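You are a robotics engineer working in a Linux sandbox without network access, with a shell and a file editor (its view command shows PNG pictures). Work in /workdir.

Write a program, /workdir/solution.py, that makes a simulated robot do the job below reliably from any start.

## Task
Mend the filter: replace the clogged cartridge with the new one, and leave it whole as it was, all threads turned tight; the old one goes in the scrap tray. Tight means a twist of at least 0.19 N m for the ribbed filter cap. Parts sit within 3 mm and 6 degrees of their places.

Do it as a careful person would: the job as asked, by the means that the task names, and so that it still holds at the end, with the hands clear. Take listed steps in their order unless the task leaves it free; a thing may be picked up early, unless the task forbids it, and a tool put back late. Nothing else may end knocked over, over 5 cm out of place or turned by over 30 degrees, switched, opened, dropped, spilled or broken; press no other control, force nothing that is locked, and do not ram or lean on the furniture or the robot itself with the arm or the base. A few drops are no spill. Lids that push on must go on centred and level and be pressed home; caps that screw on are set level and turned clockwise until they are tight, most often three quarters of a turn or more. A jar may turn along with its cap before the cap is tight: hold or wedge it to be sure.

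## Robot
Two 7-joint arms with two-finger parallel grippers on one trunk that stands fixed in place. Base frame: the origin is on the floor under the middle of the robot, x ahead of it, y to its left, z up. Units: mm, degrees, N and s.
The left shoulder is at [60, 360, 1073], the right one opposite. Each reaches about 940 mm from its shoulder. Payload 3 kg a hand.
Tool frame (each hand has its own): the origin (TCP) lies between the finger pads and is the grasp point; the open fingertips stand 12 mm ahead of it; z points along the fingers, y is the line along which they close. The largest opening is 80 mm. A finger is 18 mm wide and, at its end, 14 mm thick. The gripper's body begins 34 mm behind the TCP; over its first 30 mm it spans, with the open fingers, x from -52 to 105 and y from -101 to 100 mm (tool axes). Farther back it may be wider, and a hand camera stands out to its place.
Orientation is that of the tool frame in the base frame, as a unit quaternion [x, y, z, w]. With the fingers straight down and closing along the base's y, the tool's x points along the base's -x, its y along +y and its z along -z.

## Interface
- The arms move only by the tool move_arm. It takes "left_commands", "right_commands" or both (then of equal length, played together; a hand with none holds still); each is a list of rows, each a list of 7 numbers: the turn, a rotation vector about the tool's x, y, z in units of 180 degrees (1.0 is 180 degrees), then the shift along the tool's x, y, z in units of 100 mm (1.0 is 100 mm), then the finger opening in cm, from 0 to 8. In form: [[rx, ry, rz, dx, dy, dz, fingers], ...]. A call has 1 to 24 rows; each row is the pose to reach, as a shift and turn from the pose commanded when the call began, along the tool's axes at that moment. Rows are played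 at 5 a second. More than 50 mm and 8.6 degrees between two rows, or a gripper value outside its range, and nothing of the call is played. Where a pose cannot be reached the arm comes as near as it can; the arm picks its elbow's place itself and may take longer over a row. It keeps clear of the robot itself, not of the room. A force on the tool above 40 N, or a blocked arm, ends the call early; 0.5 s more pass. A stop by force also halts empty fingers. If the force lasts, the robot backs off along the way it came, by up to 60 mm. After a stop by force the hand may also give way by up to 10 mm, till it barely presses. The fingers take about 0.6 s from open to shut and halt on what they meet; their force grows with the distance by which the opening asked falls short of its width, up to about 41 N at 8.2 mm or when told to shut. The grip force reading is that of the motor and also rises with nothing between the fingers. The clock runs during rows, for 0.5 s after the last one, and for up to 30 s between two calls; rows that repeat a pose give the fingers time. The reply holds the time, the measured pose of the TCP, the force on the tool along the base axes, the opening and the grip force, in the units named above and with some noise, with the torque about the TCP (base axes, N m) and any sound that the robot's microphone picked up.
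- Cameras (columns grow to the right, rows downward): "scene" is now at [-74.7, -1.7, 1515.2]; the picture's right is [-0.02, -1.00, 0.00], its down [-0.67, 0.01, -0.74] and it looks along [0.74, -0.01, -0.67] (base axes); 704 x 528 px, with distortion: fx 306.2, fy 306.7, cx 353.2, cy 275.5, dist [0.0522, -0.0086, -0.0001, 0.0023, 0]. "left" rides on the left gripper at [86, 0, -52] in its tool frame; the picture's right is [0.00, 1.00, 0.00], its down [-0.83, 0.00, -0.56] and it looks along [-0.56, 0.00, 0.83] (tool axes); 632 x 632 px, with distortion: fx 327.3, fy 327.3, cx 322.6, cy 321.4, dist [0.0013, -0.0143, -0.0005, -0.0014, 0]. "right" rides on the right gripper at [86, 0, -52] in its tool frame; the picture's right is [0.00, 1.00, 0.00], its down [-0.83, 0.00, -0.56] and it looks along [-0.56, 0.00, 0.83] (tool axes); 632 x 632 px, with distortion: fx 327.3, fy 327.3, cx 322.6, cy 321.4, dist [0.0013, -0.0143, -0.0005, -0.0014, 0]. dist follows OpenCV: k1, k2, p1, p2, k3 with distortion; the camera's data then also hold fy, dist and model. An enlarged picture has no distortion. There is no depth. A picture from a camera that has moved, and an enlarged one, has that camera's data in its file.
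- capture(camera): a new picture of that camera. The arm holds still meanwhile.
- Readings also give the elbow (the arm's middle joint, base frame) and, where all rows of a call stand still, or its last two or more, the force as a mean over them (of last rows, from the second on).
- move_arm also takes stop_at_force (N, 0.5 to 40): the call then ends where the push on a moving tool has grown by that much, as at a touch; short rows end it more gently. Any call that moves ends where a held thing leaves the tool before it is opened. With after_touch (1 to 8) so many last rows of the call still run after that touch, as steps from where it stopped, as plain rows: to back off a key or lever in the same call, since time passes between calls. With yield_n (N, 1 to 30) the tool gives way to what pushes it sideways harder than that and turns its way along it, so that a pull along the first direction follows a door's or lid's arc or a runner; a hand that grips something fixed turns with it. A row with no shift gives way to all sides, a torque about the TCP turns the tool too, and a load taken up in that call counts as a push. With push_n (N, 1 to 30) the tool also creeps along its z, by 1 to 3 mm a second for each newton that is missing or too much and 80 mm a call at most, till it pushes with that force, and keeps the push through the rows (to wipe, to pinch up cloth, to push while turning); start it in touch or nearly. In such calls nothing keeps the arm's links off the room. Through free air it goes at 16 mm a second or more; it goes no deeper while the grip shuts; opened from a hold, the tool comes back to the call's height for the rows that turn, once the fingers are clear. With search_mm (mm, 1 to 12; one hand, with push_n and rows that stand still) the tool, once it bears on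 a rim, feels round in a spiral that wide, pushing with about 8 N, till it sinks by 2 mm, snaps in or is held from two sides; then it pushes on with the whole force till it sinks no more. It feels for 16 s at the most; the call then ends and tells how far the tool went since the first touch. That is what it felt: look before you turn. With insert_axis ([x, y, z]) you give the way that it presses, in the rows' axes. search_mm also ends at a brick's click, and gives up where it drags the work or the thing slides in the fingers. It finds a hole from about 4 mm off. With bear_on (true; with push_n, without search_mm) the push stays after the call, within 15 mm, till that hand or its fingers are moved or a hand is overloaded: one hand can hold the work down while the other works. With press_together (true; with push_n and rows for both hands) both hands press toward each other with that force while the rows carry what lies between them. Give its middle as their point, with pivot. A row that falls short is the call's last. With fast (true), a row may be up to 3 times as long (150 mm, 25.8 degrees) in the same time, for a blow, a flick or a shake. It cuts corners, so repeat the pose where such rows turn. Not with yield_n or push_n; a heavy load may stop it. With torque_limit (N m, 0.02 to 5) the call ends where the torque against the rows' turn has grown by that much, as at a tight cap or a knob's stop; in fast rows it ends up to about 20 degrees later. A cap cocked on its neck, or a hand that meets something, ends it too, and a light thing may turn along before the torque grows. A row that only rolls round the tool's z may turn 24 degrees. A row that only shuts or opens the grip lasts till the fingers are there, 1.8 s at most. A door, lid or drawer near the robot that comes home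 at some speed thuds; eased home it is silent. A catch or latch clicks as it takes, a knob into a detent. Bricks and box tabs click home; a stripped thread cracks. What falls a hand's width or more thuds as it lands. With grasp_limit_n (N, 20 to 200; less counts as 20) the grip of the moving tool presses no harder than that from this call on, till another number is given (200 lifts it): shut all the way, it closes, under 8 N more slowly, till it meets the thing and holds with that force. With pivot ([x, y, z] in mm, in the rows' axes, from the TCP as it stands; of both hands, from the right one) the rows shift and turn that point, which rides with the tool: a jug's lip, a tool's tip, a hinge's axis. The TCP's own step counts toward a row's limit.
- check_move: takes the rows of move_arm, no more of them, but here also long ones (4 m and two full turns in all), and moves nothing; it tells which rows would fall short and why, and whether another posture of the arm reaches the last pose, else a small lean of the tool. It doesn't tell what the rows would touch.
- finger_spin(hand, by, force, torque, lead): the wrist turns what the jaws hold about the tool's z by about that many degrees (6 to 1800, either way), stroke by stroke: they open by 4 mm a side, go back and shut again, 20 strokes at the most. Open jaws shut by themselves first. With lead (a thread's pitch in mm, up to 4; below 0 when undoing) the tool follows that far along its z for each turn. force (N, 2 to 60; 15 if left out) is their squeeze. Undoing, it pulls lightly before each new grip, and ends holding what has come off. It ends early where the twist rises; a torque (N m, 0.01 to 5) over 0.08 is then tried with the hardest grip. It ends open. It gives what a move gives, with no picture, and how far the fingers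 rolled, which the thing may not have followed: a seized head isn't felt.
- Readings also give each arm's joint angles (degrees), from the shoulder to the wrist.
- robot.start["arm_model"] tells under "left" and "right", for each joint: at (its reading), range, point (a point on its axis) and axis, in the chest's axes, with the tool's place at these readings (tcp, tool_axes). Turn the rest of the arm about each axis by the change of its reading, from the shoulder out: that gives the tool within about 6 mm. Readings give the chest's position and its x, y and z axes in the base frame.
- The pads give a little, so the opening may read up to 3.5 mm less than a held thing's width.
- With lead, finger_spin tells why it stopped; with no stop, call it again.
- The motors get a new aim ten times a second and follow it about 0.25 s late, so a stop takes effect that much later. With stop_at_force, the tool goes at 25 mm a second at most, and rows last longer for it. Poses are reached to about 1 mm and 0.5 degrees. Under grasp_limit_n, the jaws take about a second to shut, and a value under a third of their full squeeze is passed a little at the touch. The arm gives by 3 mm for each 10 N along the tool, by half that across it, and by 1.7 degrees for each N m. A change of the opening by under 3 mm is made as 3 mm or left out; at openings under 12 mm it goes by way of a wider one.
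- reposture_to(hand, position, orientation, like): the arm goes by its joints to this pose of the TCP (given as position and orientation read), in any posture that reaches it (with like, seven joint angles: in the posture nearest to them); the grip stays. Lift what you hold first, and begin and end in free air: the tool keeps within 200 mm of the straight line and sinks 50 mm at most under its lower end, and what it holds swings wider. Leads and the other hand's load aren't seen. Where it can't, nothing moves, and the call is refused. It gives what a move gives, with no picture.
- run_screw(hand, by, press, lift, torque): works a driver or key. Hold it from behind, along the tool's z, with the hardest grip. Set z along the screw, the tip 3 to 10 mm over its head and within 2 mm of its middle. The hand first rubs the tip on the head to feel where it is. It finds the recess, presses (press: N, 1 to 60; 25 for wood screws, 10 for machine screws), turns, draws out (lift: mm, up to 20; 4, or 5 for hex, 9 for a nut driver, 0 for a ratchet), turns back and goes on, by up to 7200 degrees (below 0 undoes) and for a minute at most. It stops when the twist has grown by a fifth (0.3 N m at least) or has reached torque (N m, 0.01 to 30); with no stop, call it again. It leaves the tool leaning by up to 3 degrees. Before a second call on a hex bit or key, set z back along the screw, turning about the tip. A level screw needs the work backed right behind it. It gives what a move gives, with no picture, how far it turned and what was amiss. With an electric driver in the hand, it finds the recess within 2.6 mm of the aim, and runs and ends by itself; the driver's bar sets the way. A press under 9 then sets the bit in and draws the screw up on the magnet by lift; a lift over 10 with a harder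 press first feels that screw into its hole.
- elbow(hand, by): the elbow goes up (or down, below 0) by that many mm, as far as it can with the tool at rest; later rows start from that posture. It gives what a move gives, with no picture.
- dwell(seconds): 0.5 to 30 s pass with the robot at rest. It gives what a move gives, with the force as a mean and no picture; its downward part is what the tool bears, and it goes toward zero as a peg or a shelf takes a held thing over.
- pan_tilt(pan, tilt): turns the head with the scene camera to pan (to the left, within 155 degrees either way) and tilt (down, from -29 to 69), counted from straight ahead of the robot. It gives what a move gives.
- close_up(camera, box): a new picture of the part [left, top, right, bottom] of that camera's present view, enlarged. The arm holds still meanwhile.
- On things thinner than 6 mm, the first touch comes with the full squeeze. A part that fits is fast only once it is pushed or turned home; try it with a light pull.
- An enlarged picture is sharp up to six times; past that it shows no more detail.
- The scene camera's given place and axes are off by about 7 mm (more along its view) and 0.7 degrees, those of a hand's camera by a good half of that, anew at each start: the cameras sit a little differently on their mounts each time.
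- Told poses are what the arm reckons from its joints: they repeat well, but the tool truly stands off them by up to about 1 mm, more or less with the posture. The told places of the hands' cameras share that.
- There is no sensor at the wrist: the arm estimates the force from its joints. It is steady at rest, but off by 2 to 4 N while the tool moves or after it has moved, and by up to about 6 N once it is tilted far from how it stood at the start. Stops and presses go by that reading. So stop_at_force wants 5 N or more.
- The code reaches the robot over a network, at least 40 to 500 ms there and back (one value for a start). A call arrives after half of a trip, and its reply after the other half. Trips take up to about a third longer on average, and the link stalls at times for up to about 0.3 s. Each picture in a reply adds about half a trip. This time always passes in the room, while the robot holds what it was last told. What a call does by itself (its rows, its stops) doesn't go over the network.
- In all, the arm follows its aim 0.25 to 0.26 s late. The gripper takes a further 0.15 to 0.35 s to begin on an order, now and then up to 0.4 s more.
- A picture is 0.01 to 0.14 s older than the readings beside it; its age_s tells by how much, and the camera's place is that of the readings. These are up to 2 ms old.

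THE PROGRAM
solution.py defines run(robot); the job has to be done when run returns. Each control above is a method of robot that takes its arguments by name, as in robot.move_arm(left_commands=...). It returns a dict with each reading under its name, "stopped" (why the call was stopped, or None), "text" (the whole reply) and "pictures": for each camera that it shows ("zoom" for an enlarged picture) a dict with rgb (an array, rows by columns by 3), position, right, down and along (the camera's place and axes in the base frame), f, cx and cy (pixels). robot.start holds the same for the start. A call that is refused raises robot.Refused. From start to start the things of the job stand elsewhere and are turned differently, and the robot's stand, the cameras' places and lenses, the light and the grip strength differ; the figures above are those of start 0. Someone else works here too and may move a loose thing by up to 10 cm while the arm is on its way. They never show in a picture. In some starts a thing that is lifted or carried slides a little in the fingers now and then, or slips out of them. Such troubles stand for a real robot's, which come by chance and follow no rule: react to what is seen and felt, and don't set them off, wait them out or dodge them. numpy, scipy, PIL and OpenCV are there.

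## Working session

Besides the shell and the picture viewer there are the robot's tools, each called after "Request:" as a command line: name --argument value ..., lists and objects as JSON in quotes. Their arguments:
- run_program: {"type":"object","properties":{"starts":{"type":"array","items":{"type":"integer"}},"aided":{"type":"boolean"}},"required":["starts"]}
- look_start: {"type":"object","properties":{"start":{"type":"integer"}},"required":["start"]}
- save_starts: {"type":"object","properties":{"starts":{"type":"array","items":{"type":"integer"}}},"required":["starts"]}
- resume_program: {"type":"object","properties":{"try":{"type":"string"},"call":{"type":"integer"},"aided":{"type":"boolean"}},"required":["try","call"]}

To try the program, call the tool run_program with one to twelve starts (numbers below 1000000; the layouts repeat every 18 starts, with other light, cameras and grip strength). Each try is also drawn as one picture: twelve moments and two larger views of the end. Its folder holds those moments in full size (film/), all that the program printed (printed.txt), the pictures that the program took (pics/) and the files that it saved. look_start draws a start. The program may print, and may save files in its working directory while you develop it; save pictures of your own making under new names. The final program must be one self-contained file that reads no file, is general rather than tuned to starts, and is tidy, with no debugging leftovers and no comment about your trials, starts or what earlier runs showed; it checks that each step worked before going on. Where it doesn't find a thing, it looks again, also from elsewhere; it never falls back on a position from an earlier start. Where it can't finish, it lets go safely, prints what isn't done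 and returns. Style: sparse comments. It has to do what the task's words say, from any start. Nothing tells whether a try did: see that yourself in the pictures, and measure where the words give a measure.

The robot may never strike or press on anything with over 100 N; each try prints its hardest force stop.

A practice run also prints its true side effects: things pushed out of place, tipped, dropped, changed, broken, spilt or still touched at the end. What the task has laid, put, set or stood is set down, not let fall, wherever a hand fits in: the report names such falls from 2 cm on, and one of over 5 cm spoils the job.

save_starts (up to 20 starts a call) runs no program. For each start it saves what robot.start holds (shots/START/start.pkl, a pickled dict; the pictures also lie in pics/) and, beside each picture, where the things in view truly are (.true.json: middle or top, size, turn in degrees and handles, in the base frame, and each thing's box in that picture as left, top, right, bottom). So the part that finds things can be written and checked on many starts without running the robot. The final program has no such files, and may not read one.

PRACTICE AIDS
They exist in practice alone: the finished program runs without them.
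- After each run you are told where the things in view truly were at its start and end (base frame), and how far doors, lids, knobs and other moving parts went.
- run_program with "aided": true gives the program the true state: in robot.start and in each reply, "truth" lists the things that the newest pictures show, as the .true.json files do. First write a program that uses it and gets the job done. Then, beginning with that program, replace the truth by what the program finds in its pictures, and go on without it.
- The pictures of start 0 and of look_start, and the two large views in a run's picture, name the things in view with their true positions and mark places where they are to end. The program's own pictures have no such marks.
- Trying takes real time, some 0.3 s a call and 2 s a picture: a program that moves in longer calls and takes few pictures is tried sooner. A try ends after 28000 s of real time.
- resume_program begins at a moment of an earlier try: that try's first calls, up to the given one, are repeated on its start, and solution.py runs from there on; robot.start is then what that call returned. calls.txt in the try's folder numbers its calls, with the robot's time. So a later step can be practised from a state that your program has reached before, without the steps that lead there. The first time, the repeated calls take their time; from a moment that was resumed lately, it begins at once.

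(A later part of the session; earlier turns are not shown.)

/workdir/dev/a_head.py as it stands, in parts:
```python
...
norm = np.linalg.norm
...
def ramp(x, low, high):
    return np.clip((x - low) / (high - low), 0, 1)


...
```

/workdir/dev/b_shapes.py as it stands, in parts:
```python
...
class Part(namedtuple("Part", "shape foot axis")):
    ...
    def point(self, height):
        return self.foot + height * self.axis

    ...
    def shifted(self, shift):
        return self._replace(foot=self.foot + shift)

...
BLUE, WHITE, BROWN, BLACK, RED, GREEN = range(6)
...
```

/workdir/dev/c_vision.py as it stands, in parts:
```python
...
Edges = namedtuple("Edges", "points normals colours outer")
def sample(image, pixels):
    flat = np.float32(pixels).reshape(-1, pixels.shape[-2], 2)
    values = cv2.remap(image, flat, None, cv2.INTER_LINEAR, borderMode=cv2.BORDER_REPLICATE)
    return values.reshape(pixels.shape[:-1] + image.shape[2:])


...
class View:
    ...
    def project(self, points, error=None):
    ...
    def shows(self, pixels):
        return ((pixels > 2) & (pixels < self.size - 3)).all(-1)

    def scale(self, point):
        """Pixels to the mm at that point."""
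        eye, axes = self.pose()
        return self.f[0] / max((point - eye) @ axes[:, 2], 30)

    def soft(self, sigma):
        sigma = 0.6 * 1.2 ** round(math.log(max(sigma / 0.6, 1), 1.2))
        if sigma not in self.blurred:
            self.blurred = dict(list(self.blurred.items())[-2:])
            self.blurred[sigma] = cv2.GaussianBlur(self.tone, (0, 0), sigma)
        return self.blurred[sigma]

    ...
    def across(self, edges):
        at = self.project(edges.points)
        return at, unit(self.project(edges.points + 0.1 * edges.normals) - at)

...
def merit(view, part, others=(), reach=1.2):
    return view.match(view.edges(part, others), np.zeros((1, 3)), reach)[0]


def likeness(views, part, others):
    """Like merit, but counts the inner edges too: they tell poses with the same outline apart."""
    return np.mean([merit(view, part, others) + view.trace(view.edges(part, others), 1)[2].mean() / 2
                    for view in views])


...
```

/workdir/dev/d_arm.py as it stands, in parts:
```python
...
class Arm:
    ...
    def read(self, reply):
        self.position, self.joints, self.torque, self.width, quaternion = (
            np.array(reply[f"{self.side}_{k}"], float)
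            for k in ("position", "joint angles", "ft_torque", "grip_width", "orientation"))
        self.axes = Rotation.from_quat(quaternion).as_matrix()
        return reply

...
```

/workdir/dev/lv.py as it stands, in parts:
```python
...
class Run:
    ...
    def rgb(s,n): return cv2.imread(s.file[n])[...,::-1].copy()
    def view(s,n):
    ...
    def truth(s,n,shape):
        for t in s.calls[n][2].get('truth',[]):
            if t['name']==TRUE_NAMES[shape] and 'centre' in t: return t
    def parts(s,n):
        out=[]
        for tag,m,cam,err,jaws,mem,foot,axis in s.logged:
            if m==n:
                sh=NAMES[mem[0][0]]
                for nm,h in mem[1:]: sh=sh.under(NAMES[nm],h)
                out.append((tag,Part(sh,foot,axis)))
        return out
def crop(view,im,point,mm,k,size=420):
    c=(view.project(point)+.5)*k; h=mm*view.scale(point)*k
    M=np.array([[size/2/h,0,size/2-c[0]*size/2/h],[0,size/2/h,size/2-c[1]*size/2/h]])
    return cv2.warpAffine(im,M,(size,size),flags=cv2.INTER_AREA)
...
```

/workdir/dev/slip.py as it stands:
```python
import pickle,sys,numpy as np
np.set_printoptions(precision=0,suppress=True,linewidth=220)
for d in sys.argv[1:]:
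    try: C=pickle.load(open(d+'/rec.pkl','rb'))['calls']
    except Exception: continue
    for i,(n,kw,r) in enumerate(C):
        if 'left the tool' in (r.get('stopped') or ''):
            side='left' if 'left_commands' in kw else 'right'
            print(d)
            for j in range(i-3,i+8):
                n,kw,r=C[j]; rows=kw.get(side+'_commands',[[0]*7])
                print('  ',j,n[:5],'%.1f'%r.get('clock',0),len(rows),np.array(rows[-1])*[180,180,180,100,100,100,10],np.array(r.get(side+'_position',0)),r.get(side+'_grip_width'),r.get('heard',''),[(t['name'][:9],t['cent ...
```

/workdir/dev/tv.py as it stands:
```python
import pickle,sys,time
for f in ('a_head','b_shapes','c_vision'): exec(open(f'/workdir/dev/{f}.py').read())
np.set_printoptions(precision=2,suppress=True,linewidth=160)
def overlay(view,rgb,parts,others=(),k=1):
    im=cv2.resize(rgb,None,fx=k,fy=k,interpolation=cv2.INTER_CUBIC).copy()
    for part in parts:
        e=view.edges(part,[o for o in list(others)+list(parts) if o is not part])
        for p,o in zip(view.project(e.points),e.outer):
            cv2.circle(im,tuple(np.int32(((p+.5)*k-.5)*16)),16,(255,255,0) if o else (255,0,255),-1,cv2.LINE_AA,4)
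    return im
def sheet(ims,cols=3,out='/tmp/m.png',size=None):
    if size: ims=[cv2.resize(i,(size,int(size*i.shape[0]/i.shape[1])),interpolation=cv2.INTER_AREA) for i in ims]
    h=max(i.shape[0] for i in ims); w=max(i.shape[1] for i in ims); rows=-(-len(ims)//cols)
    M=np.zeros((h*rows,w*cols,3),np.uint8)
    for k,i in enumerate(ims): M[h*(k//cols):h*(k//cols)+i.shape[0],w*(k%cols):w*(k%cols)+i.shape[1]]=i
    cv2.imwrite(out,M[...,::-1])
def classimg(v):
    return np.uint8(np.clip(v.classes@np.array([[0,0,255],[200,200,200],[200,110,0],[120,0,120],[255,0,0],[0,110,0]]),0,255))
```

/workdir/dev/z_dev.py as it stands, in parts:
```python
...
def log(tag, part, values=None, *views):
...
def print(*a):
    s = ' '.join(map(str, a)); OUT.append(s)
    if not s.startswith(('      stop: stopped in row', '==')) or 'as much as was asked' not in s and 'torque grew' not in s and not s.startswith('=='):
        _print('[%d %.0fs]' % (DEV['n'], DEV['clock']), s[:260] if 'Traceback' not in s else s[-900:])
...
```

```bash
cd /workdir && grep -v "first\|bare\|closed  5" runs/020_start113/log.txt | cut -c1-170 | sed -n 130,260p | grep -v "filter+\|seated  new" | head -90; cat > /tmp/a1.py <<'E'
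exec(open('/workdir/dev/lv.py').read())
r=Run('/workdir/runs/020_start113')
ims=[r.rgb(n) for n in (154,156,277,229)]
cv2.imwrite('/tmp/m.png',np.vstack([np.hstack(ims[:2]),np.hstack(ims[2:])])[...,::-1])
E
python3 /tmp/a1.py
```

```text
428  909s SCRAP_OLD 
433  921s study   old car [790. 210. 794.] 0* err [ 0.5 -1.1 -0.3] 0* [0.65 0.68]
435  922s there   old car [790. 210. 794.] 0* err [ 1.2 -0.9 -0.5] 0* [ 0.78  0.87  0.19 -0.19]
437  928s closed  32.8
443  938s held    old car [578. 219. 924.] 0* err [ 1.4 -0.9 -0.3] 0* [ 0.75  1.14 -0.68 -0.19]
445  940s held    old car [577. 221. 824.] 0* err [ 1.1 -1.3 -0.5] 0* [ 0.76 -0.37  0.15 -0.35]
      stop: stopped in row 10 (left hand): the force on the tool changed by as much as was asked; the commanded pose now lies on the row's line, as far along as the tool 
448  947s lowered old car [578. 220. 797.] 0* err [ 1.9 -0.6 -0.7] 0* [ 0.27  0.56 -1.25]
451  950s there   old car [577. 221. 797.] 0* err [ 1.3 -0.2 -0.8] 0* [ 0.73 -0.37  0.34 -0.12]
455  960s INSERT_STOPPER 
460  973s study   stopper [544. 233. 758.] 120* err [ 0.3 -0.9  0.9] 120* [0.63 0.63]
464  983s study   old car [576. 220. 798.] 0* err [ 0.4 -0.6 -0.2] 0* [0.6  0.61]
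466  985s there   old car [577. 221. 798.] 0* err [ 1.  -0.3 -0.4] 0* [ 0.73  0.85  0.51 -0.19]
468  990s closed  32.8
474 1001s held    old car [791. 210. 920.] 0* err [ 1.6 -0.3 -0.2] 0* [ 0.77  0.92  0.2  -0.25]
476 1003s held    old car [791. 209. 820.] 0* err [ 1.9 -0.5 -0.1] 0* [ 0.76  0.5  -0.13  0.02]
      stop: stopped in row 10 (left hand): the force on the tool changed by as much as was asked; the commanded pose now lies on the row's line, as far along as the tool 
479 1010s lowered old car [791. 210. 794.] 0* err [ 1.1 -0.6 -0.4] 0* [ 1.25  0.38 -1.  ]
485 1023s study   stopper [544. 233. 758.] 119* err [ 0.  -0.7  0.8] 120* [0.65 0.68]
487 1026s there   stopper [544. 233. 758.] 119* err [-0.5 -1.1  0.6] 120* [ 0.41 -0.49 -0.4  -0.14]
Trouble: the stopper has moved.
498 1050s SCRAP_OLD 
503 1061s study   old car [789. 210. 794.] 0* err [ 0.9 -0.6 -0.3] 0* [0.62 0.7 ]
505 1063s there   old car [789. 210. 794.] 0* err [ 1.4 -0.6 -0.5] 0* [ 0.78  0.79  0.19 -0.21]
507 1068s closed  33.1
513 1079s held    old car [578. 220. 924.] 0* err [ 1.  -0.8 -0.5] 0* [ 0.77  0.8  -0.26 -0.16]
515 1081s held    old car [578. 220. 823.] 0* err [ 0.9 -0.8 -0.8] 0* [ 0.77 -0.05  0.31 -0.02]
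      stop: stopped in row 10 (left hand): the force on the tool changed by as much as was asked; the commanded pose now lies on the row's line, as far along as the tool 
518 1088s lowered old car [578. 219. 798.] 0* err [ 0.7 -0.8 -0.5] 0* [ 0.06 -0.75 -1.06]
521 1091s there   old car [577. 219. 797.] 0* err [ 1.3 -0.7 -0.6] 0* [ 0.73 -0.05  0.02 -0.14]
525 1101s INSERT_STOPPER 
530 1113s study   stopper [544. 233. 758.] 120* err [ 0.3 -0.9  0.9] 120* [0.64 0.63]
534 1124s study   old car [577. 219. 798.] 0* err [ 0.9 -0.7  0.1] 0* [0.55 0.65]
536 1126s there   old car [577. 219. 798.] 0* err [ 1.2 -0.8 -0.1] 0* [ 0.73  0.55 -0.01 -0.14]
538 1131s closed  33.5
544 1142s held    old car [790. 210. 919.] 0* err [ 1.5 -0.4 -1.1] 0* [ 0.78  0.96 -0.47 -0.44]
546 1144s held    old car [790. 209. 820.] 0* err [ 1.  -0.7 -0.3] 0* [ 0.78  0.06 -0.24  0.14]
      stop: stopped in row 10 (left hand): the force on the tool changed by as much as was asked; the commanded pose now lies on the row's line, as far along as the tool 
549 1151s lowered old car [790. 210. 794.] 0* err [ 1.4 -0.7 -0.4] 0* [ 0.32  0.41 -1.02]
555 1164s study   stopper [544. 233. 758.] 119* err [-0.1 -0.9  0.9] 120* [0.61 0.65]
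557 1166s there   stopper [543. 233. 758.] 119* err [-0.6 -0.9  0.7] 120* [ 0.39 -0.59 -0.06 -0.15]
Trouble: the stopper has moved.
568 1190s SCRAP_OLD 
573 1202s study   old car [788. 211. 794.] 0* err [ 0.1 -1.   0. ] 0* [0.53 0.71]
575 1204s there   old car [788. 211. 794.] 0* err [ 0.4 -1.2 -0.2] 0* [ 0.77  0.46 -0.15 -0.2 ]
577 1209s closed  33.5
583 1220s held    old car [578. 219. 923.] 0* err [ 1.  -1.6 -0.8] 0* [ 0.75  0.71 -1.17 -0.17]
585 1222s held    old car [578. 220. 823.] 0* err [ 0.6 -0.7 -1. ] 0* [ 0.77 -0.3   0.14 -0.32]
      stop: stopped in row 9 (left hand): the force on the tool changed by as much as was asked; the commanded pose now lies on the row's line, as far along as the tool g
588 1228s lowered old car [578. 220. 798.] 0* err [ 0.7 -1.1 -0.3] 0* [ 0.09 -0.28 -0.93]
591 1232s there   old car [577. 220. 798.] 0* err [ 1.3 -0.9 -0.5] 0* [ 0.72 -0.08  0.27 -0.12]
595 1242s INSERT_STOPPER 
600 1254s study   stopper [544. 233. 758.] 119* err [-0.1  0.2  1. ] 120* [0.69 0.65]
604 1265s study   old car [577. 220. 798.] 0* err [ 0.6 -0.9  0.1] 0* [0.56 0.65]
606 1267s there   old car [577. 220. 798.] 0* err [ 0.6 -0.8 -0.1] 0* [ 0.73  0.3   0.07 -0.24]
608 1273s closed  33.5
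614 1283s held    old car [791. 210. 919.] 1* err [ 0.8 -1.2 -0.5] 0* [ 0.78  1.19 -0.58 -0.55]
616 1286s held    old car [791. 210. 819.] 0* err [ 1.7 -1.3 -0.5] 0* [0.77 0.09 0.07 0.02]
      stop: stopped in row 10 (left hand): the force on the tool changed by as much as was asked; the commanded pose now lies on the row's line, as far along as the tool 
619 1292s lowered old car [791. 210. 793.] 0* err [ 1.7 -1.  -0.6] 0* [ 0.85  0.   -1.2 ]
625 1305s study   stopper [544. 233. 758.] 120* err [ 0.1 -0.   0.7] 120* [0.62 0.65]
627 1308s there   stopper [544. 233. 758.] 120* err [0.2 0.1 0.6] 120* [ 0.43  0.04  0.17 -0.1 ]
629 1313s closed  32.0
636 1334s held    stopper [790. 359. 882.] 60* err [ 0.2 -0.3 -1.3] 60* [ 0.6   0.3  -1.28 -0.17]
638 1336s held    stopper [790. 360. 783.] 60* err [ 0.1  0.  -1.3] 60* [ 0.6  -0.23 -0.3  -0.13]
      stop: stopped in row 10 (left hand): the force on the tool changed by as much as was asked; the commanded pose now lies on the row's line, as far along as the tool 
641 1342s lowered stopper [790. 360. 756.] 60* err [ 0.  -0.1 -0.7] 61* [ 0.05 -0.05 -1.03]
654 1368s sighted stopper [636. 469. 755.] 34* err [-159.4  -50.5  736.9] 60* 0.66
654 1368s sighted stopper [ 872. -722.  754.] 126* err [   77.  -1241.    735.6] 60* 0.56
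654 1368s sighted stopper [635. 469. 754.] 118* err [-160.1  -49.6  735.9] 60* 0.54
654 1368s sighted stopper [637. 467. 754.] 36* err [-157.6  -51.6  736.4] 60* 0.54
654 1368s sighted stopper [ 835. -733.  755.] 42* err [   39.9 -1252.2   736.6] 60* 0.53
654 1368s sighted stopper [ 889. -727.  754.] 115* err [   94.4 -1245.8   735.9] 60* 0.46
654 1368s sighted stopper [ 875. -725.  755.] 37* err [   79.7 -1244.5   736.7] 60* 0.44
654 1368s sighted stopper [ 865. -719.  754.] 114* err [   69.8 -1237.6   735.9] 60* 0.43
654 1368s sighted stopper [ 880. -721.  755.] 41* err [   85.1 -1239.8   736.7] 60* 0.41
654 1368s sighted stopper [ 893. -729.  755.] 45* err [   98.5 -1247.7   736.5] 60* 0.4
654 1368s sighted stopper [ 900. -738.  754.] 121* err [  104.6 -1257.    736.1] 60* 0.39
654 1368s sighted stopper [ 871. -601.  754.] 119* err [   76.  -1119.9   736.2] 60* 0.38
654 1368s sighted stopper [ 600. -185.  755.] 33* err [-195.1 -704.5  736.7] 60* 0.3
654 1368s sighted stopper [ 601. -179.  754.] 120* err [-193.8 -698.4  736. ] 60* 0.29
654 1368s sighted stopper [ 880. -720.  754.] 117* err [   84.8 -1239.4   735.8] 60* 0.29
654 1368s sighted stopper [1027.  468.  754.] 116* err [232.1 -50.7 735.6] 60* 0.25
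654 1368s sighted stopper [1027.  470.  754.] 121* err [232.2 -49.  736.1] 60* 0.2
654 1368s sighted stopper [1035.  472.  755.] 39* err [239.5 -46.7 736.8] 60* 0.2
Trouble: the stopper is nowhere to be seen.
682 1443s seated  stopper [ 650. -152.  889.] 0* err [-537.2 -466.1  874.5] 35* (@676) [ 0.34  6.46 10.01 -8.68]
682 1443s SCRAP_OLD 
687 1455s study   old car [790. 210. 794.] 0* err [ 0.8 -0.7 -0.4] 0* [0.65 0.72]
689 1457s there   old car [790. 210. 793.] 0* err [ 1.3 -0.7 -0.5] 0* [ 0.79  0.67  0.12 -0.18]
```

View /tmp/m.png

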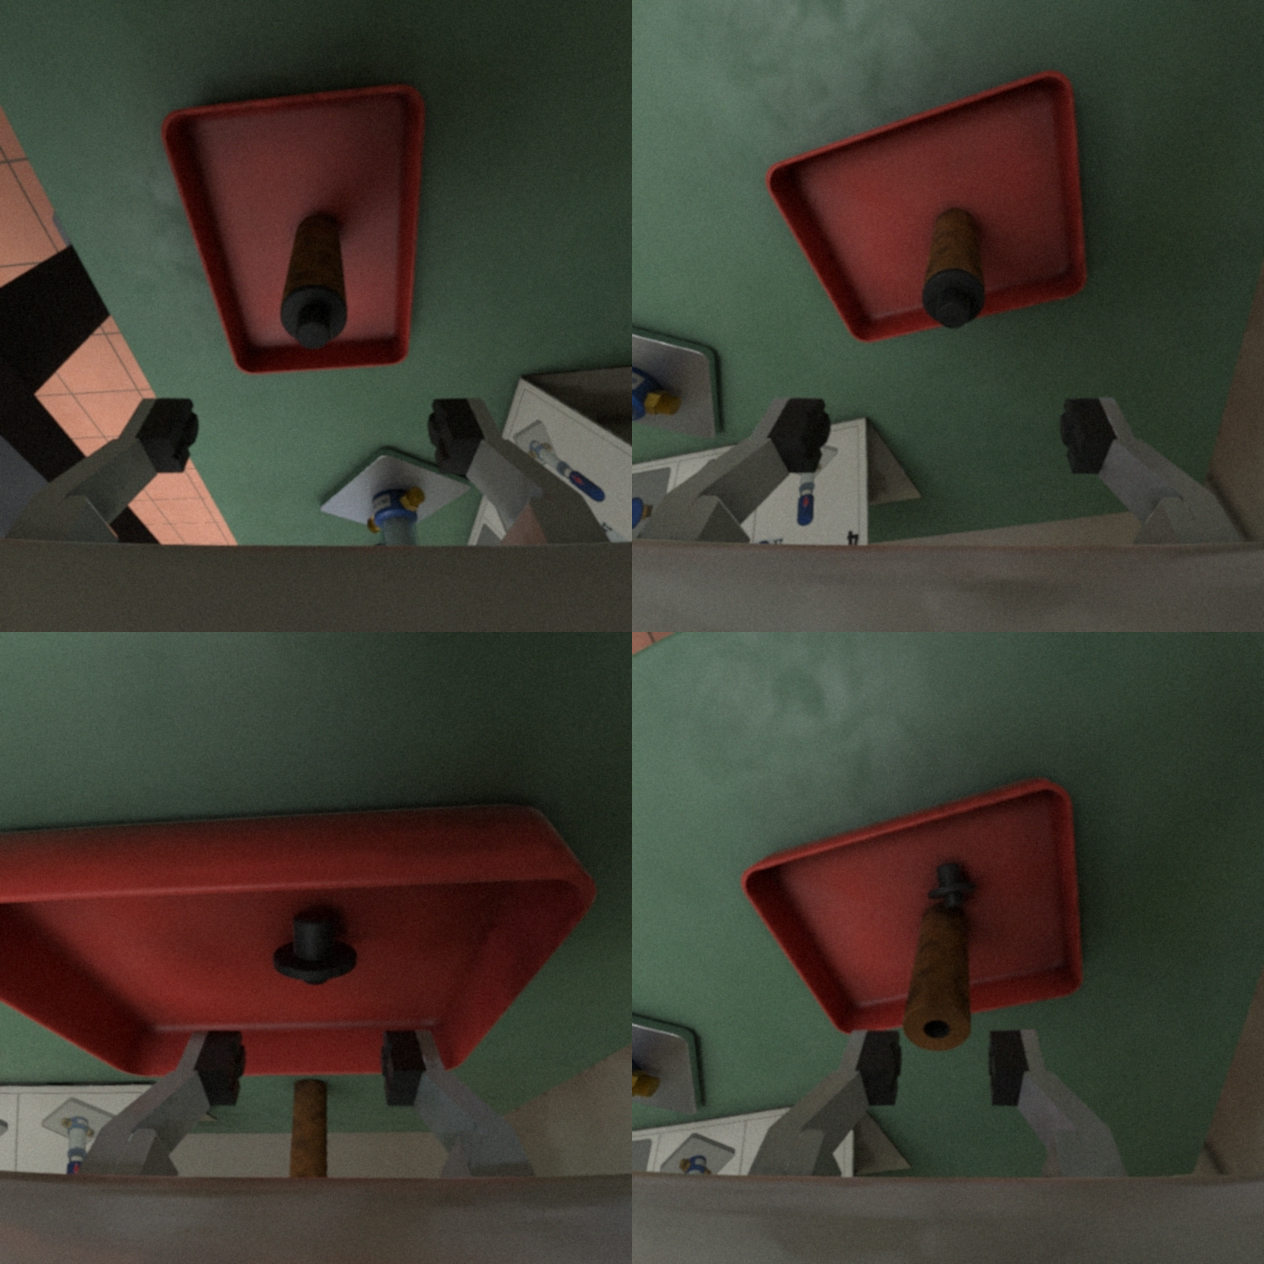

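```bash
cd /workdir && python3 dev/slip.py runs/01[4-9]_* runs/020_* | cut -c1-230
```

```text
runs/016_start6
   66 move_ 154.8 10 [  -0.   -0. -150.   -0.   -0.   -1.    0.] [713. -41. 908.] 54.3  [] 
   67 move_ 156.5 5 [-0. -0.  0. -0. -0. -4.  0.] [713. -41. 912.] 54.3  [] 
   68 move_ 158.4 6 [ -0.  -0.   0.  -0.  -0. -12.   0.] [713. -41. 924.] 54.3  [('cartridge', [652.0, -262.0, 794.0], 0), ('ribbed fi', [713.0, -41.0, 909.0], 0)] 
   69 move_ 160.0 6 [ -0.  -0.   0.  -0.   0. -50.   0.] [714. -41. 974.] 38.6  [('cartridge', [652.0, -262.0, 794.0], 0), ('ribbed fi', [713.0, -42.0, 882.0], 0)] stopped in row 6 (
   70 move_ 161.7 2 [ 0.  0.  0.  0.  0.  0. 54.] [714. -41. 974.] 54.1  [('cartridge', [652.0, -262.0, 794.0], 0), ('ribbed fi', [713.0, -42.0, 882.0], 0)] 
   71 move_ 163.2 4 [-0. -0.  0.  0.  0. -5. 54.] [713. -42. 979.] 54.1  [('cartridge', [652.0, -262.0, 794.0], 0), ('ribbed fi', [713.0, -42.0, 882.0], 0)] 
   72 move_ 168.7 24 [   0.   -0.  108. -118.  278.  -96.   54.] [ 498. -253. 1075.] 54.1  [('cartridge', [652.0, -262.0, 794.0], 0), ('ribbed fi', [713.0, -42.0, 882.0], 0)] 
   73 move_ 171.8 12 [ -0.  -0.  50. 138.  12. -45.  54.] [ 400. -349. 1120.] 54.1  [('cartridge', [652.0, -262.0, 794.0], 0), ('ribbed fi', [713.0, -42.0, 882.0], 0)] 
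   74 captu 0.0 1 [0 0 0 0 0 0 0] 0 None  [('cartridge', [652.0, -262.0, 794.0], 0), ('ribbed fi', [713.0, -42.0, 882.0], 0)] 
   75 move_ 177.7 1 [0 0 0 0 0 0 0] [ 400. -350. 1120.] 54.1  [('cartridge', [652.0, -262.0, 794.0], 0), ('ribbed fi', [713.0, -42.0, 882.0], 0)] 
   76 move_ 179.2 1 [0 0 0 0 0 0 0] [ 400. -350. 1120.] 54.1  [('cartridge', [652.0, -262.0, 794.0], 0), ('ribbed fi', [713.0, -42.0, 882.0], 0)] 
runs/018_start26
   75 move_ 185.0 10 [  -0.   -0. -150.   -0.   -0.   -1.    0.] [657. -13. 908.] 53.8  [] 
   76 move_ 187.4 5 [ 0.  0.  0. -0.  0. -4.  0.] [656. -13. 912.] 53.8  [] 
   77 move_ 190.2 10 [  0.   0.   0.  -0.   0. -12.   0.] [656. -12. 924.] 53.8  [('cartridge', [680.0, -210.0, 794.0], 0), ('ribbed fi', [657.0, -13.0, 908.0], 0)] 
   78 move_ 192.2 7 [  0.   0.   0.   0.   0. -50.   0.] [656. -12. 974.] 43.9  [('cartridge', [680.0, -210.0, 794.0], 0), ('ribbed fi', [657.0, -13.0, 891.0], 0)] stopped in row 7 (
   79 move_ 193.9 2 [ 0.  0.  0.  0.  0.  0. 59.] [656. -12. 974.] 58.7  [('cartridge', [680.0, -210.0, 794.0], 0), ('ribbed fi', [657.0, -13.0, 891.0], 0)] 
   80 move_ 195.5 4 [-0.  0.  0.  0.  0. -5. 59.] [656. -12. 979.] 58.7  [('cartridge', [680.0, -210.0, 794.0], 0), ('ribbed fi', [657.0, -13.0, 891.0], 0)] 
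   81 move_ 199.4 13 [ 0. -0. 50.  1.  0. 13. 59.] [656. -13. 967.] 58.7  [('cartridge', [680.0, -210.0, 794.0], 0), ('ribbed fi', [657.0, -13.0, 891.0], 0)] 
   82 captu 0.0 1 [0 0 0 0 0 0 0] 0 None  [('cartridge', [680.0, -210.0, 794.0], 0), ('ribbed fi', [657.0, -13.0, 891.0], 0)] 
   83 move_ 205.0 19 [  0.   0.  80.   0.  -0. -15.  59.] [657. -13. 982.] 58.7  [('cartridge', [680.0, -210.0, 794.0], 0), ('ribbed fi', [657.0, -13.0, 891.0], 0)] 
   84 captu 0.0 1 [0 0 0 0 0 0 0] 0 None  [('cartridge', [680.0, -210.0, 794.0], 0), ('ribbed fi', [657.0, -13.0, 891.0], 0)] 
   85 move_ 210.7 19 [  0.   0. -80.   0.   0.  60.  59.] [657. -13. 921.] 58.7  [('cartridge', [680.0, -210.0, 794.0], 0), ('ribbed fi', [657.0, -13.0, 891.0], 0)] 
runs/018_start30
   132 move_ 340.6 2 [0. 0. 0. 0. 0. 0. 0.] [ 515. -397.  838.] 33.7  [] 
   133 move_ 343.7 10 [  0.   0.   0.  -0.  -0. -12.   0.] [ 514. -397.  850.] 33.7  [] 
   134 move_ 345.5 4 [  0.   0.   0.  -0.  -0. -18.   0.] [ 515. -397.  868.] 33.7  [('cartridge', [514.0, -398.0, 824.0], 0), ('ribbed fi', [670.0, -330.0, 773.0], 0)] 
   135 move_ 347.5 7 [   0.    0.    0.   -0.   -0. -120.    0.] [ 515. -398.  976.] 23.8  [('cartridge', [494.0, -385.0, 796.0], 25), ('ribbed fi', [670.0, -330.0, 773.0], 0)] stopped in row 5 (
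   136 move_ 349.4 2 [ 0.  0.  0.  0.  0.  0. 39.] [ 514. -398.  976.] 38.9  [('cartridge', [488.0, -323.0, 757.0], 90), ('ribbed fi', [670.0, -330.0, 773.0], 0)] 
   137 move_ 351.4 4 [ 0.  0.  0. -0.  0. -5. 39.] [ 515. -398.  981.] 38.9  [('cartridge', [488.0, -323.0, 757.0], 90), ('ribbed fi', [670.0, -330.0, 773.0], 0)] 
   138 move_ 357.3 24 [  -0.    0. -108. -128.  261.   61.   39.] [ 689. -166.  921.] 38.9  [('cartridge', [488.0, -323.0, 757.0], 90), ('ribbed fi', [670.0, -330.0, 773.0], 0)] 
   139 captu 0.0 1 [0 0 0 0 0 0 0] 0 None  [('cartridge', [488.0, -323.0, 757.0], 90), ('ribbed fi', [670.0, -330.0, 773.0], 0)] 
   140 move_ 363.1 18 [ -0.  -0.  80.  -1.   0. -14.  39.] [ 690. -165.  935.] 38.9  [('cartridge', [488.0, -323.0, 757.0], 90), ('ribbed fi', [670.0, -330.0, 773.0], 0)] 
   141 captu 0.0 1 [0 0 0 0 0 0 0] 0 None  [('cartridge', [488.0, -323.0, 757.0], 90), ('ribbed fi', [670.0, -330.0, 773.0], 0)] 
   142 move_ 368.2 14 [  -0.   -0.  -58.  236. -171.   30.   39.] [ 514. -398.  905.] 38.9  [('cartridge', [488.0, -323.0, 757.0], 90), ('ribbed fi', [670.0, -330.0, 773.0], 0)] 
runs/020_start106
   224 move_ 577.2 2 [0. 0. 0. 0. 0. 0. 0.] [ 761. -330.  793.] 53.5  [] 
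   225 move_ 580.2 10 [  0.   0.   0.   0.   0. -12.   0.] [ 761. -330.  805.] 53.5  [] 
   226 move_ 582.0 4 [  0.   0.   0.  -0.   0. -18.   0.] [ 760. -330.  822.] 53.5  [('cartridge', [790.0, -137.0, 837.0], 0), ('ribbed fi', [760.0, -330.0, 803.0], 0)] 
   227 move_ 584.5 8 [   0.    0.    0.    0.    0. -150.    0.] [ 760. -330.  965.] 0.0 thud [('cartridge', [790.0, -137.0, 837.0], 0), ('ribbed fi', [941.0, -181.0, 769.0], 91)] stopped in row 6 (
   228 move_ 586.3 2 [ 0.  0.  0.  0.  0.  0. 30.] [ 760. -330.  965.] 30.1  [('cartridge', [790.0, -137.0, 837.0], 0), ('ribbed fi', [931.0, -170.0, 767.0], 90)] 
   229 move_ 588.1 4 [ 0.  0.  0.  0. -0. -5. 30.] [ 760. -330.  969.] 30.1  [('cartridge', [790.0, -137.0, 837.0], 0), ('ribbed fi', [931.0, -170.0, 767.0], 90)] 
   230 move_ 593.7 23 [   0.   -0. -102.  -13.  195.    4.   30.] [ 790. -137.  966.] 30.1  [('cartridge', [790.0, -137.0, 837.0], 0), ('ribbed fi', [931.0, -170.0, 767.0], 90)] 
   231 captu 0.0 1 [0 0 0 0 0 0 0] 0 None  [('cartridge', [790.0, -137.0, 837.0], 0), ('ribbed fi', [931.0, -170.0, 767.0], 90)] 
   232 move_ 599.2 18 [  0.   0.  80.  -1.  -0. -14.  30.] [ 790. -136.  980.] 30.1  [('cartridge', [790.0, -137.0, 837.0], 0), ('ribbed fi', [931.0, -170.0, 767.0], 90)] 
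   233 captu 0.0 1 [0 0 0 0 0 0 0] 0 None  [('cartridge', [790.0, -137.0, 837.0], 0), ('ribbed fi', [931.0, -170.0, 767.0], 90)] 
   234 move_ 605.4 16 [  -0.   -0.  -65.   86. -176.   89.   30.] [ 760. -330.  891.] 30.1  [('cartridge', [790.0, -137.0, 837.0], 0), ('ribbed fi', [931.0, -170.0, 767.0], 90)] 
runs/020_start108
   212 move_ 449.4 2 [0. 0. 0. 0. 0. 0. 0.] [ 766. -279.  768.] 53.1  [] 
   213 move_ 452.0 10 [  0.   0.   0.   4.  -0. -11.   0.] [ 766. -279.  780.] 53.1  [] 
   214 move_ 453.5 4 [  0.   0.   0.   6.  -0. -17.   0.] [ 766. -279.  798.] 53.1  [('cartridge', [741.0, -124.0, 837.0], 0), ('ribbed fi', [761.0, -296.0, 797.0], 90)] 
   215 move_ 455.2 10 [   0.    0.    0.   64.   -0. -179.    0.] [ 766. -280.  881.] 0.0  [('cartridge', [741.0, -124.0, 837.0], 0), ('ribbed fi', [717.0, -283.0, 767.0], 90)] stopped in row 4 (
   216 move_ 456.8 2 [ 0.  0.  0.  0.  0.  0. 30.] [ 766. -280.  881.] 29.9  [('cartridge', [741.0, -124.0, 837.0], 0), ('ribbed fi', [586.0, -546.0, 767.0], 90)] 
   217 move_ 459.2 9 [  0.   0.   0.  27.  -0. -75.  30.] [ 766. -280.  961.] 29.9 thud, thud [('cartridge', [741.0, -124.0, 837.0], 0), ('ribbed fi', [523.0, -928.0, 29.0], 94)] 
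   218 move_ 461.7 9 [   4.  -19.  -26. -131.   70.  -51.   30.] [ 741. -125.  966.] 29.9  [('cartridge', [741.0, -124.0, 837.0], 0), ('ribbed fi', [128.0, -734.0, 27.0], 90)] 
   219 captu 0.0 1 [0 0 0 0 0 0 0] 0 None  [('cartridge', [741.0, -124.0, 837.0], 0), ('ribbed fi', [108.0, -724.0, 27.0], 90)] 
   220 move_ 466.5 18 [  0.  -0.  80.   0.  -0. -15.  30.] [ 741. -125.  980.] 29.9  [('cartridge', [741.0, -124.0, 837.0], 0), ('ribbed fi', [-149.0, -595.0, 27.0], 90)] 
   221 captu 0.0 1 [0 0 0 0 0 0 0] 0 None  [('cartridge', [741.0, -124.0, 837.0], 0), ('ribbed fi', [-149.0, -595.0, 27.0], 90)] 
   222 move_ 471.7 16 [   0.   -0.  -67.   27. -154.   88.   30.] [ 766. -279.  893.] 29.9  [('cartridge', [741.0, -124.0, 837.0], 0), ('ribbed fi', [-149.0, -595.0, 27.0], 90)] 
runs/020_start111
   132 move_ 277.3 13 [ 0. -0.  0. -0. -0. 45. 55.] [ 719. -304.  838.] 55.2  [] 
   133 move_ 279.4 2 [0. 0. 0. 0. 0. 0. 0.] [ 719. -304.  838.] 33.5  [] 
   134 move_ 282.0 10 [  0.   0.   0.   0.   0. -12.   0.] [ 719. -304.  850.] 33.5  [('cartridge', [719.0, -304.0, 806.0], 0), ('ribbed fi', [701.0, -420.0, 773.0], 0)] 
   135 move_ 283.4 4 [  0.   0.   0.   0.   0. -18.   0.] [ 719. -304.  868.] 19.8  [('cartridge', [719.0, -303.0, 794.0], 1), ('ribbed fi', [701.0, -420.0, 773.0], 0)] stopped in row 4 (
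   136 move_ 284.8 2 [ 0.  0.  0.  0.  0.  0. 35.] [ 719. -304.  868.] 35.0  [('cartridge', [720.0, -303.0, 794.0], 0), ('ribbed fi', [701.0, -420.0, 773.0], 0)] 
   137 move_ 287.4 10 [  0.   0.   0.   0.   0. -93.  35.] [ 719. -304.  962.] 35.0  [('cartridge', [720.0, -303.0, 794.0], 0), ('ribbed fi', [701.0, -420.0, 773.0], 0)] 
   138 move_ 292.4 22 [  0.   0. -96. -43. 155.  41.  35.] [ 759. -148.  921.] 35.0  [('cartridge', [720.0, -303.0, 794.0], 0), ('ribbed fi', [701.0, -420.0, 773.0], 0)] 
   139 captu 0.0 1 [0 0 0 0 0 0 0] 0 None  [('cartridge', [720.0, -303.0, 794.0], 0), ('ribbed fi', [701.0, -420.0, 773.0], 0)] 
   140 move_ 296.9 18 [ -0.  -0.  80.  -0.   1. -14.  35.] [ 758. -148.  934.] 35.0  [('cartridge', [720.0, -303.0, 794.0], 0), ('ribbed fi', [701.0, -420.0, 773.0], 0)] 
   141 captu 0.0 1 [0 0 0 0 0 0 0] 0 None  [('cartridge', [720.0, -303.0, 794.0], 0), ('ribbed fi', [701.0, -420.0, 773.0], 0)] 
   142 move_ 301.5 16 [  -0.    0.  -68.   83. -138.   30.   35.] [ 718. -304.  904.] 35.0  [('cartridge', [720.0, -303.0, 794.0], 0), ('ribbed fi', [701.0, -420.0, 773.0], 0)] 
runs/020_start112
   159 move_ 330.0 2 [0. 0. 0. 0. 0. 0. 0.] [592.  -8. 838.] 33.2  [] 
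   160 move_ 332.6 10 [ -0.   0.   0.  -0.  -0. -12.   0.] [592.  -8. 850.] 32.2  [] 
   161 move_ 334.0 4 [ -0.   0.   0.  -0.   0. -18.   0.] [592.  -8. 868.] 32.2  [('cartridge', [592.0, -8.0, 813.0], 0), ('ribbed fi', [760.0, -180.0, 773.0], 0)] 
   162 move_ 335.6 7 [  -0.    0.    0.   -0.   -0. -110.    0.] [592.  -9. 979.] 0.3  [('cartridge', [674.0, 45.0, 771.0], 86), ('ribbed fi', [760.0, -180.0, 773.0], 0)] stopped in row 6 (
   163 move_ 336.9 2 [ 0.  0.  0.  0.  0.  0. 30.] [592.  -9. 979.] 30.1  [('cartridge', [524.0, 265.0, 756.0], 86), ('ribbed fi', [760.0, -180.0, 773.0], 0)] 
   164 move_ 338.3 4 [ 0.  0.  0. -0. -0. -5. 30.] [592.  -9. 984.] 30.1 thud, thud [('cartridge', [519.0, 334.0, 17.0], 90), ('ribbed fi', [760.0, -180.0, 773.0], 0)] 
   165 move_ 342.5 18 [  -0.    0.  -76. -147.  -65.   64.   30.] [751.  17. 920.] 30.1  [('cartridge', [519.0, 334.0, 17.0], 90), ('ribbed fi', [760.0, -180.0, 773.0], 0)] 
   166 captu 0.0 1 [0 0 0 0 0 0 0] 0 None  [('cartridge', [519.0, 334.0, 17.0], 90), ('ribbed fi', [760.0, -180.0, 773.0], 0)] 
   167 move_ 347.0 18 [  0.  -0.  80.  -1.   0. -14.  30.] [751.  17. 934.] 30.1  [('cartridge', [519.0, 334.0, 17.0], 90), ('ribbed fi', [760.0, -180.0, 773.0], 0)] 
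   168 captu 0.0 1 [0 0 0 0 0 0 0] 0 None  [('cartridge', [519.0, 334.0, 17.0], 90), ('ribbed fi', [760.0, -180.0, 773.0], 0)] 
   169 move_ 352.0 19 [  0.  -0. -85. 152.  54.  31.  30.] [592.  -9. 904.] 30.1  [('cartridge', [519.0, 334.0, 17.0], 90), ('ribbed fi', [760.0, -180.0, 773.0], 0)] 
```

```bash
cd /workdir && for s in 106 110 114; do echo == $s; cut -c1-220 runs/020_start$s/printed.txt | head -30; done
```

```text
== 106
[167 426s] TEST DROP ('stopper', False) [719. 217. 912.]
[167 426s] Trouble: the stopper slipped out of the fingers.
[227 584s]       stop: stopped in row 6 (right hand): the held thing left the tool; the commanded pose is now the measured one
[227 584s] Trouble: the cap slipped out of the fingers.
[256 662s] Trouble: the cap cannot be gripped where it is.
[267 692s] Trouble: the cap cannot be gripped where it is.
[278 722s] Trouble: the cap cannot be gripped where it is.
[289 752s] Trouble: the cap cannot be gripped where it is.
[300 782s] Trouble: the cap cannot be gripped where it is.
[311 812s] Trouble: the cap cannot be gripped where it is.
[316 827s] Not done: put cap on, tighten, check.
[316 827s] cpu 44 clock 826.6 MB 398
== 110
[112 267s] TEST DROP ('old cartridge', False) [680. -17. 996.]
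[112 267s] Trouble: the old cartridge slipped out of the fingers.
[173 418s] Trouble: the old cartridge cannot be gripped where it is.
[193 470s] Trouble: the old cartridge cannot be gripped where it is.
[213 523s] Trouble: the old cartridge cannot be gripped where it is.
[233 575s] Trouble: the old cartridge cannot be gripped where it is.
[253 627s] Trouble: the old cartridge cannot be gripped where it is.
[273 680s] Trouble: the old cartridge cannot be gripped where it is.
[278 694s] Not done: scrap old, insert new, insert stopper, put cap on, tighten, check.
[278 694s] cpu 25 clock 694.0 MB 398
== 114
[80 189s] TEST DROP ('cap', False) [ 771. -168.  986.]
[80 189s] Trouble: the cap slipped out of the fingers.
[190 439s]       stop: stopped in row 13 (right hand): the arm was blocked; the commanded pose is now the measured one
[190 439s] extra {'the right forearm leant on something, up to 28 N': ''}
[190 439s] Trouble: something is in the way of the cap.
[205 480s]       stop: stopped in row 12 (right hand): the arm was blocked; the commanded pose is now the measured one
[205 480s] extra {'the right forearm leant on something, up to 19 N': ''}
[205 480s] Trouble: something is in the way of the cap.
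[316 757s] The filter is mended.
[316 757s] cpu 31 clock 756.9 MB 398
```

```bash
cd /workdir && cat > /tmp/a1.py <<'E'
exec(open('/workdir/dev/lv.py').read())
out=[]
for d,n in (('020_start113',154),('020_start113',156),('020_start113',277),('020_start115',203)):
    r=Run('/workdir/runs/'+d); v=r.view(n); p=r.parts(n)[-1][1]
    rgb=r.rgb(n)
    cl=np.uint8(255*np.dstack([v.classes[...,RED],v.classes[...,BROWN],v.classes[...,BLACK]]))
    out.append(np.vstack([crop(v,np.uint8(np.clip(rgb*2.,0,255)),p.middle,70,1,320),crop(v,cl,p.middle,70,1,320)]))
    print(d,n,v.camera.table_colour,merit(v,p),likeness([v],p,()))
    sm=cv2.GaussianBlur(np.float32(rgb),(0,0),2)
    for q in (p.middle,p.point(8),p.point(8)+[0,25,0],p.point(8)+[25,0,0]):
        x,y=v.project(q).astype(int); c=sm[y,x]+4; t=v.camera.table_colour
        print('   ',c,np.log(c[0]/c[1])-np.log(t[0]/t[1])-.24,np.log(c[2]/c[1])-np.log(t[2]/t[1])-.14,c.max()/t[1])
cv2.imwrite('/tmp/m.png',np.hstack(out)[...,::-1])
E
python3 /tmp/a1.py
```

```text
020_start113 154 [56.06 71.16 56.7 ] 0.7736625065879216 1.2319522788600317
    [14.97 14.91 12.63] 0.0022585988 -0.07872644 0.21039294
    [10.25  9.97  8.62] 0.025348946 -0.05921237 0.14399123
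    [37.19 21.06  8.9 ] 0.56693435 -0.7738744 0.5226553
    [117.27  58.82  55.72] 0.688346 0.033014476 1.6479086
020_start113 156 [54.2  68.82 54.68] 0.7842700897701202 1.1905085860736786
    [24.7  25.09 23.47] -0.016540676 0.023264706 0.36454877
    [17.97 18.04 17.31] -0.0046069175 0.04903926 0.26208293
    [62.24 28.1  24.77] 0.7938026 -0.036351025 0.90434563
    [51.65 64.55 50.59] -0.22404246 -0.1537994 0.9379324
020_start113 277 [55.46 68.42 54.1 ] 0.41390416651596257 0.8356123331152363
    [30.62 29.82 29.8 ] -0.00361602 0.09419945 0.44754466
    [18.16 16.49 15.82] 0.06599675 0.052753463 0.2653864
    [79.38 27.36 22.75] 1.0349853 -0.08965416 1.1602257
    [103.09  34.76  28.29] 1.056978 -0.111261845 1.5068145
020_start115 203 [60.13 70.3  56.02] 0.3209479296648944 0.7157842660391772
    [14.67 13.03 10.82] 0.03513719 -0.098526865 0.20872177
    [9.42 9.19 7.62] -0.05916977 -0.09993555 0.13398944
    [21.3  25.48 18.65] -0.2628354 -0.22477974 0.36237898
    [66.87 82.23 64.44] -0.29032534 -0.1566328 1.1695737
```

View /tmp/m.png

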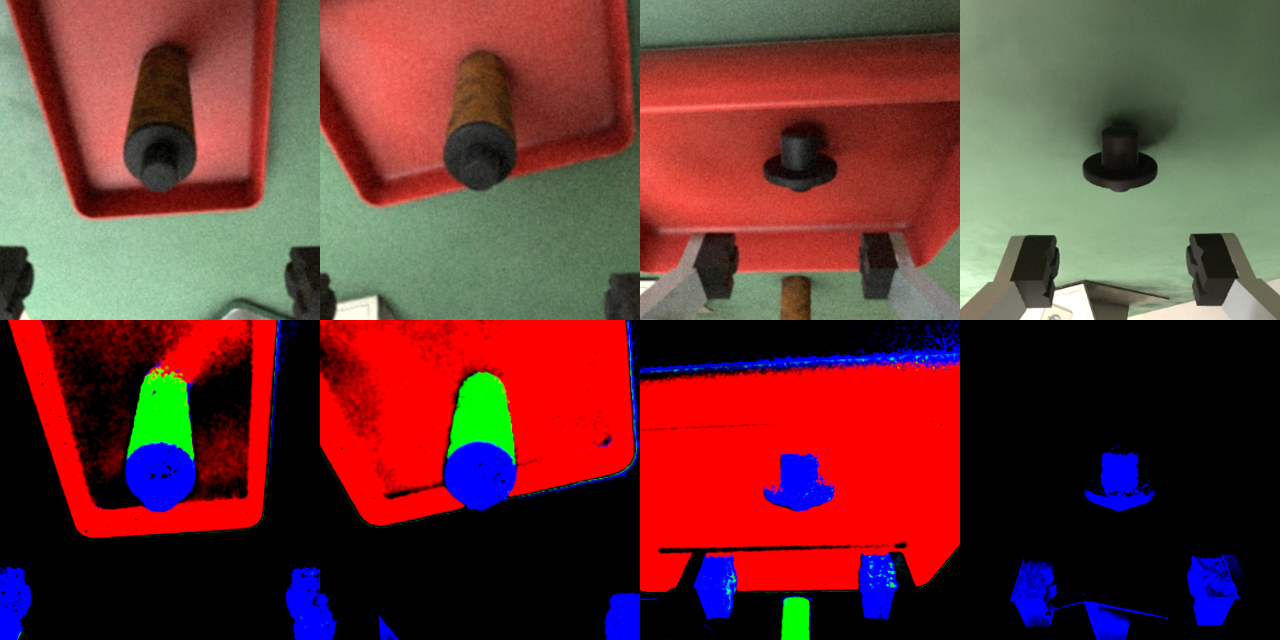

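```bash
cd /workdir && nproc && cat > /tmp/a3.py <<'E'
import sys
exec(open('/workdir/dev/lv.py').read())
from multiprocessing import Pool
def variants(v,rgb):
    smooth = cv2.GaussianBlur(np.float32(rgb), (0, 0), 0.9) + 4
    g=v.camera.table_colour[1]
    c1=v.classes.copy(); c1[...,BLACK]=np.maximum(c1[...,BLACK],ramp(smooth.mean(2)/g,0.3,0.2))
    return c1
def match2(self,edges,classes,reach,deep,mingap):
    edges = Edges(*(a[edges.outer] for a in edges))
    if len(edges.points) < 8: return 0
    gap = max(reach * self.scale(edges.points.mean(0)), mingap)
    step = gap * self.across(edges)[1]
    at = self.project(edges.points)[None]
    image = self.soft(gap / 2.5)
    contrast = norm(sample(image, at + step) - sample(image, at - step), axis=-1)
    def c(s):
        p=np.clip(at + s * step + 0.5, 0, self.size - 1).astype(int); return classes[p[..., 1], p[..., 0], edges.colours]
    inside,outside=c(-1),c(1)
    if deep: inside=np.maximum(inside,c(-deep))
    seen = self.shows(at)
    merit = inside * np.maximum(contrast / (contrast + 25), 0.8 * (1 - outside)) * seen
    return (merit.sum(1) / np.maximum(seen.sum(1), 0.7 * seen.shape[1]))[0]
def job(d):
    try: r=Run(d)
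    except Exception: return []
    if not r.file: return []
    out=[]; rng=np.random.default_rng(0); cnt=Counter()
    for n in sorted({l[1] for l in r.logged}):
        ps=[(t,p) for t,p in r.parts(n) if t in('study','there','held','seated','first')]
        if not ps: continue
        t,p=ps[-1]
        cnt[t,p.shape.name]+=1
        if cnt[t,p.shape.name]>6: continue
        v=r.view(n); c1=variants(v,r.rgb(n))
        for t,p in ps:
            kind=next(iter(p.shape.members)); tr=r.truth(n,kind)
            if tr is None: continue
            err=norm(p.point(kind.height/2)-tr['centre'])
            for name,sh in (('as',0),('5',5),('50',50)):
                if sh and err>4: continue
                a=rng.uniform(0,6.28); q=p.shifted(sh*np.array([np.cos(a),np.sin(a),0])); e=v.edges(q)
                out.append((d[-12:],n,t,p.shape.name+'+'*(len(p.shape.members)-1),'pos' if err<4 and not sh else 'neg' if err>15 else name,
                  [match2(v,e,v.classes,1.2,0,1.2),match2(v,e,c1,1.2,0,1.2),match2(v,e,c1,1.2,0,2),match2(v,e,c1,1.2,1.8,1.2)]))
    return out
with Pool(4) as P: R=sum(P.map(job,sorted(glob.glob('/workdir/runs/01[89]_*')+glob.glob('/workdir/runs/020_*'))),[])
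pickle.dump(R,open('/tmp/R.pkl','wb'))
for name in sorted({r[3] for r in R}):
    for k in ('pos','5','50','neg'):
        a=np.array([r[5] for r in R if r[3]==name and r[4]==k and r[2]!='first' or r[3]==name and r[4]==k=='neg'])
        if len(a): print('%-16s %-4s %4d'%(name,k,len(a)),*[np.percentile(a[:,i],(1,10,50) if k=='pos' else (50,90,99)) for i in range(4)])
E
time python3 /tmp/a3.py
```

```text
2
cap              pos   339 [0.61 0.72 0.78] [0.61 0.72 0.78] [0.61 0.72 0.78] [0.65 0.76 0.78]
cap              5     339 [0.2  0.34 0.44] [0.2  0.34 0.44] [0.2  0.34 0.44] [0.24 0.42 0.53]
cap              50    339 [0.05 0.09 0.15] [0.05 0.09 0.15] [0.05 0.09 0.15] [0.06 0.1  0.15]
cap              neg    12 [0.07 0.24 0.24] [0.07 0.24 0.24] [0.07 0.24 0.24] [0.1  0.28 0.29]
filter           pos    57 [0.36 0.54 0.58] [0.36 0.54 0.58] [0.36 0.54 0.59] [0.36 0.57 0.6 ]
filter           5      57 [0.18 0.34 0.41] [0.18 0.34 0.41] [0.19 0.38 0.42] [0.23 0.43 0.46]
filter           50     57 [0.05 0.11 0.16] [0.05 0.11 0.16] [0.05 0.11 0.16] [0.06 0.11 0.16]
filter+          pos   266 [0.48 0.6  0.68] [0.48 0.6  0.68] [0.48 0.6  0.68] [0.61 0.67 0.72]
filter+          5     266 [0.19 0.43 0.47] [0.19 0.43 0.47] [0.19 0.44 0.48] [0.25 0.48 0.52]
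filter+          50    266 [0.06 0.13 0.18] [0.06 0.13 0.18] [0.06 0.13 0.18] [0.07 0.13 0.24]
filter++         pos   120 [0.4  0.47 0.56] [0.4  0.47 0.57] [0.41 0.48 0.58] [0.48 0.51 0.66]
filter++         5     120 [0.17 0.3  0.4 ] [0.17 0.3  0.4 ] [0.17 0.3  0.41] [0.22 0.38 0.45]
filter++         50    120 [0.04 0.1  0.12] [0.04 0.1  0.12] [0.05 0.1  0.13] [0.05 0.1  0.13]
filter+++        pos   126 [0.68 0.7  0.72] [0.68 0.7  0.72] [0.68 0.71 0.72] [0.73 0.73 0.74]
filter+++        5     126 [0.18 0.43 0.48] [0.18 0.43 0.48] [0.19 0.44 0.49] [0.22 0.49 0.51]
filter+++        50    126 [0.09 0.12 0.14] [0.09 0.12 0.14] [0.09 0.12 0.14] [0.09 0.12 0.14]
new cartridge    pos   292 [0.21 0.28 0.44] [0.21 0.28 0.44] [0.21 0.27 0.44] [0.24 0.29 0.45]
new cartridge    5     292 [0.19 0.36 0.56] [0.19 0.36 0.56] [0.19 0.36 0.56] [0.22 0.46 0.61]
new cartridge    50    292 [0.08 0.18 0.24] [0.08 0.18 0.24] [0.08 0.18 0.24] [0.09 0.19 0.29]
new cartridge    neg    52 [0.4  0.51 0.56] [0.4  0.51 0.56] [0.41 0.51 0.56] [0.41 0.53 0.57]
old cartridge    pos   156 [0.09 0.11 0.45] [0.09 0.11 0.45] [0.09 0.11 0.45] [0.14 0.16 0.58]
old cartridge    5     156 [0.11 0.3  0.55] [0.11 0.3  0.55] [0.11 0.3  0.55] [0.13 0.47 0.61]
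old cartridge    50    156 [0.02 0.06 0.16] [0.02 0.06 0.16] [0.02 0.06 0.16] [0.02 0.07 0.18]
old cartridge    neg     3 [0. 0. 0.] [0. 0. 0.] [0. 0. 0.] [0. 0. 0.]
old cartridge+   pos   169 [0.29 0.36 0.7 ] [0.29 0.36 0.7 ] [0.29 0.36 0.7 ] [0.36 0.38 0.72]
old cartridge+   5     169 [0.15 0.45 0.58] [0.15 0.45 0.58] [0.15 0.45 0.58] [0.17 0.53 0.64]
old cartridge+   50    169 [0.01 0.07 0.15] [0.01 0.07 0.16] [0.01 0.07 0.16] [0.01 0.07 0.17]
old cartridge+   neg     2 [0.2 0.2 0.2] [0.2 0.2 0.2] [0.2 0.2 0.2] [0.2 0.2 0.2]
stopper          pos   279 [0.31 0.67 0.78] [0.49 0.68 0.78] [0.49 0.68 0.78] [0.61 0.74 0.79]
stopper          5     279 [0.23 0.36 0.47] [0.24 0.36 0.47] [0.24 0.36 0.47] [0.29 0.41 0.53]
stopper          50    279 [0.   0.03 0.42] [0.   0.04 0.42] [0.   0.04 0.42] [0.   0.06 0.49]
stopper          neg    41 [0.05 0.35 0.52] [0.05 0.36 0.53] [0.05 0.36 0.53] [0.07 0.41 0.57]
stopper+         neg     3 [0.52 0.53 0.54] [0.52 0.53 0.54] [0.52 0.53 0.54] [0.58 0.6  0.6 ]
stopper++        neg     6 [0.63 0.66 0.66] [0.63 0.66 0.66] [0.63 0.66 0.66] [0.71 0.72 0.72]
real	1m46.033s
user	3m25.085s
sys	0m2.707s
```

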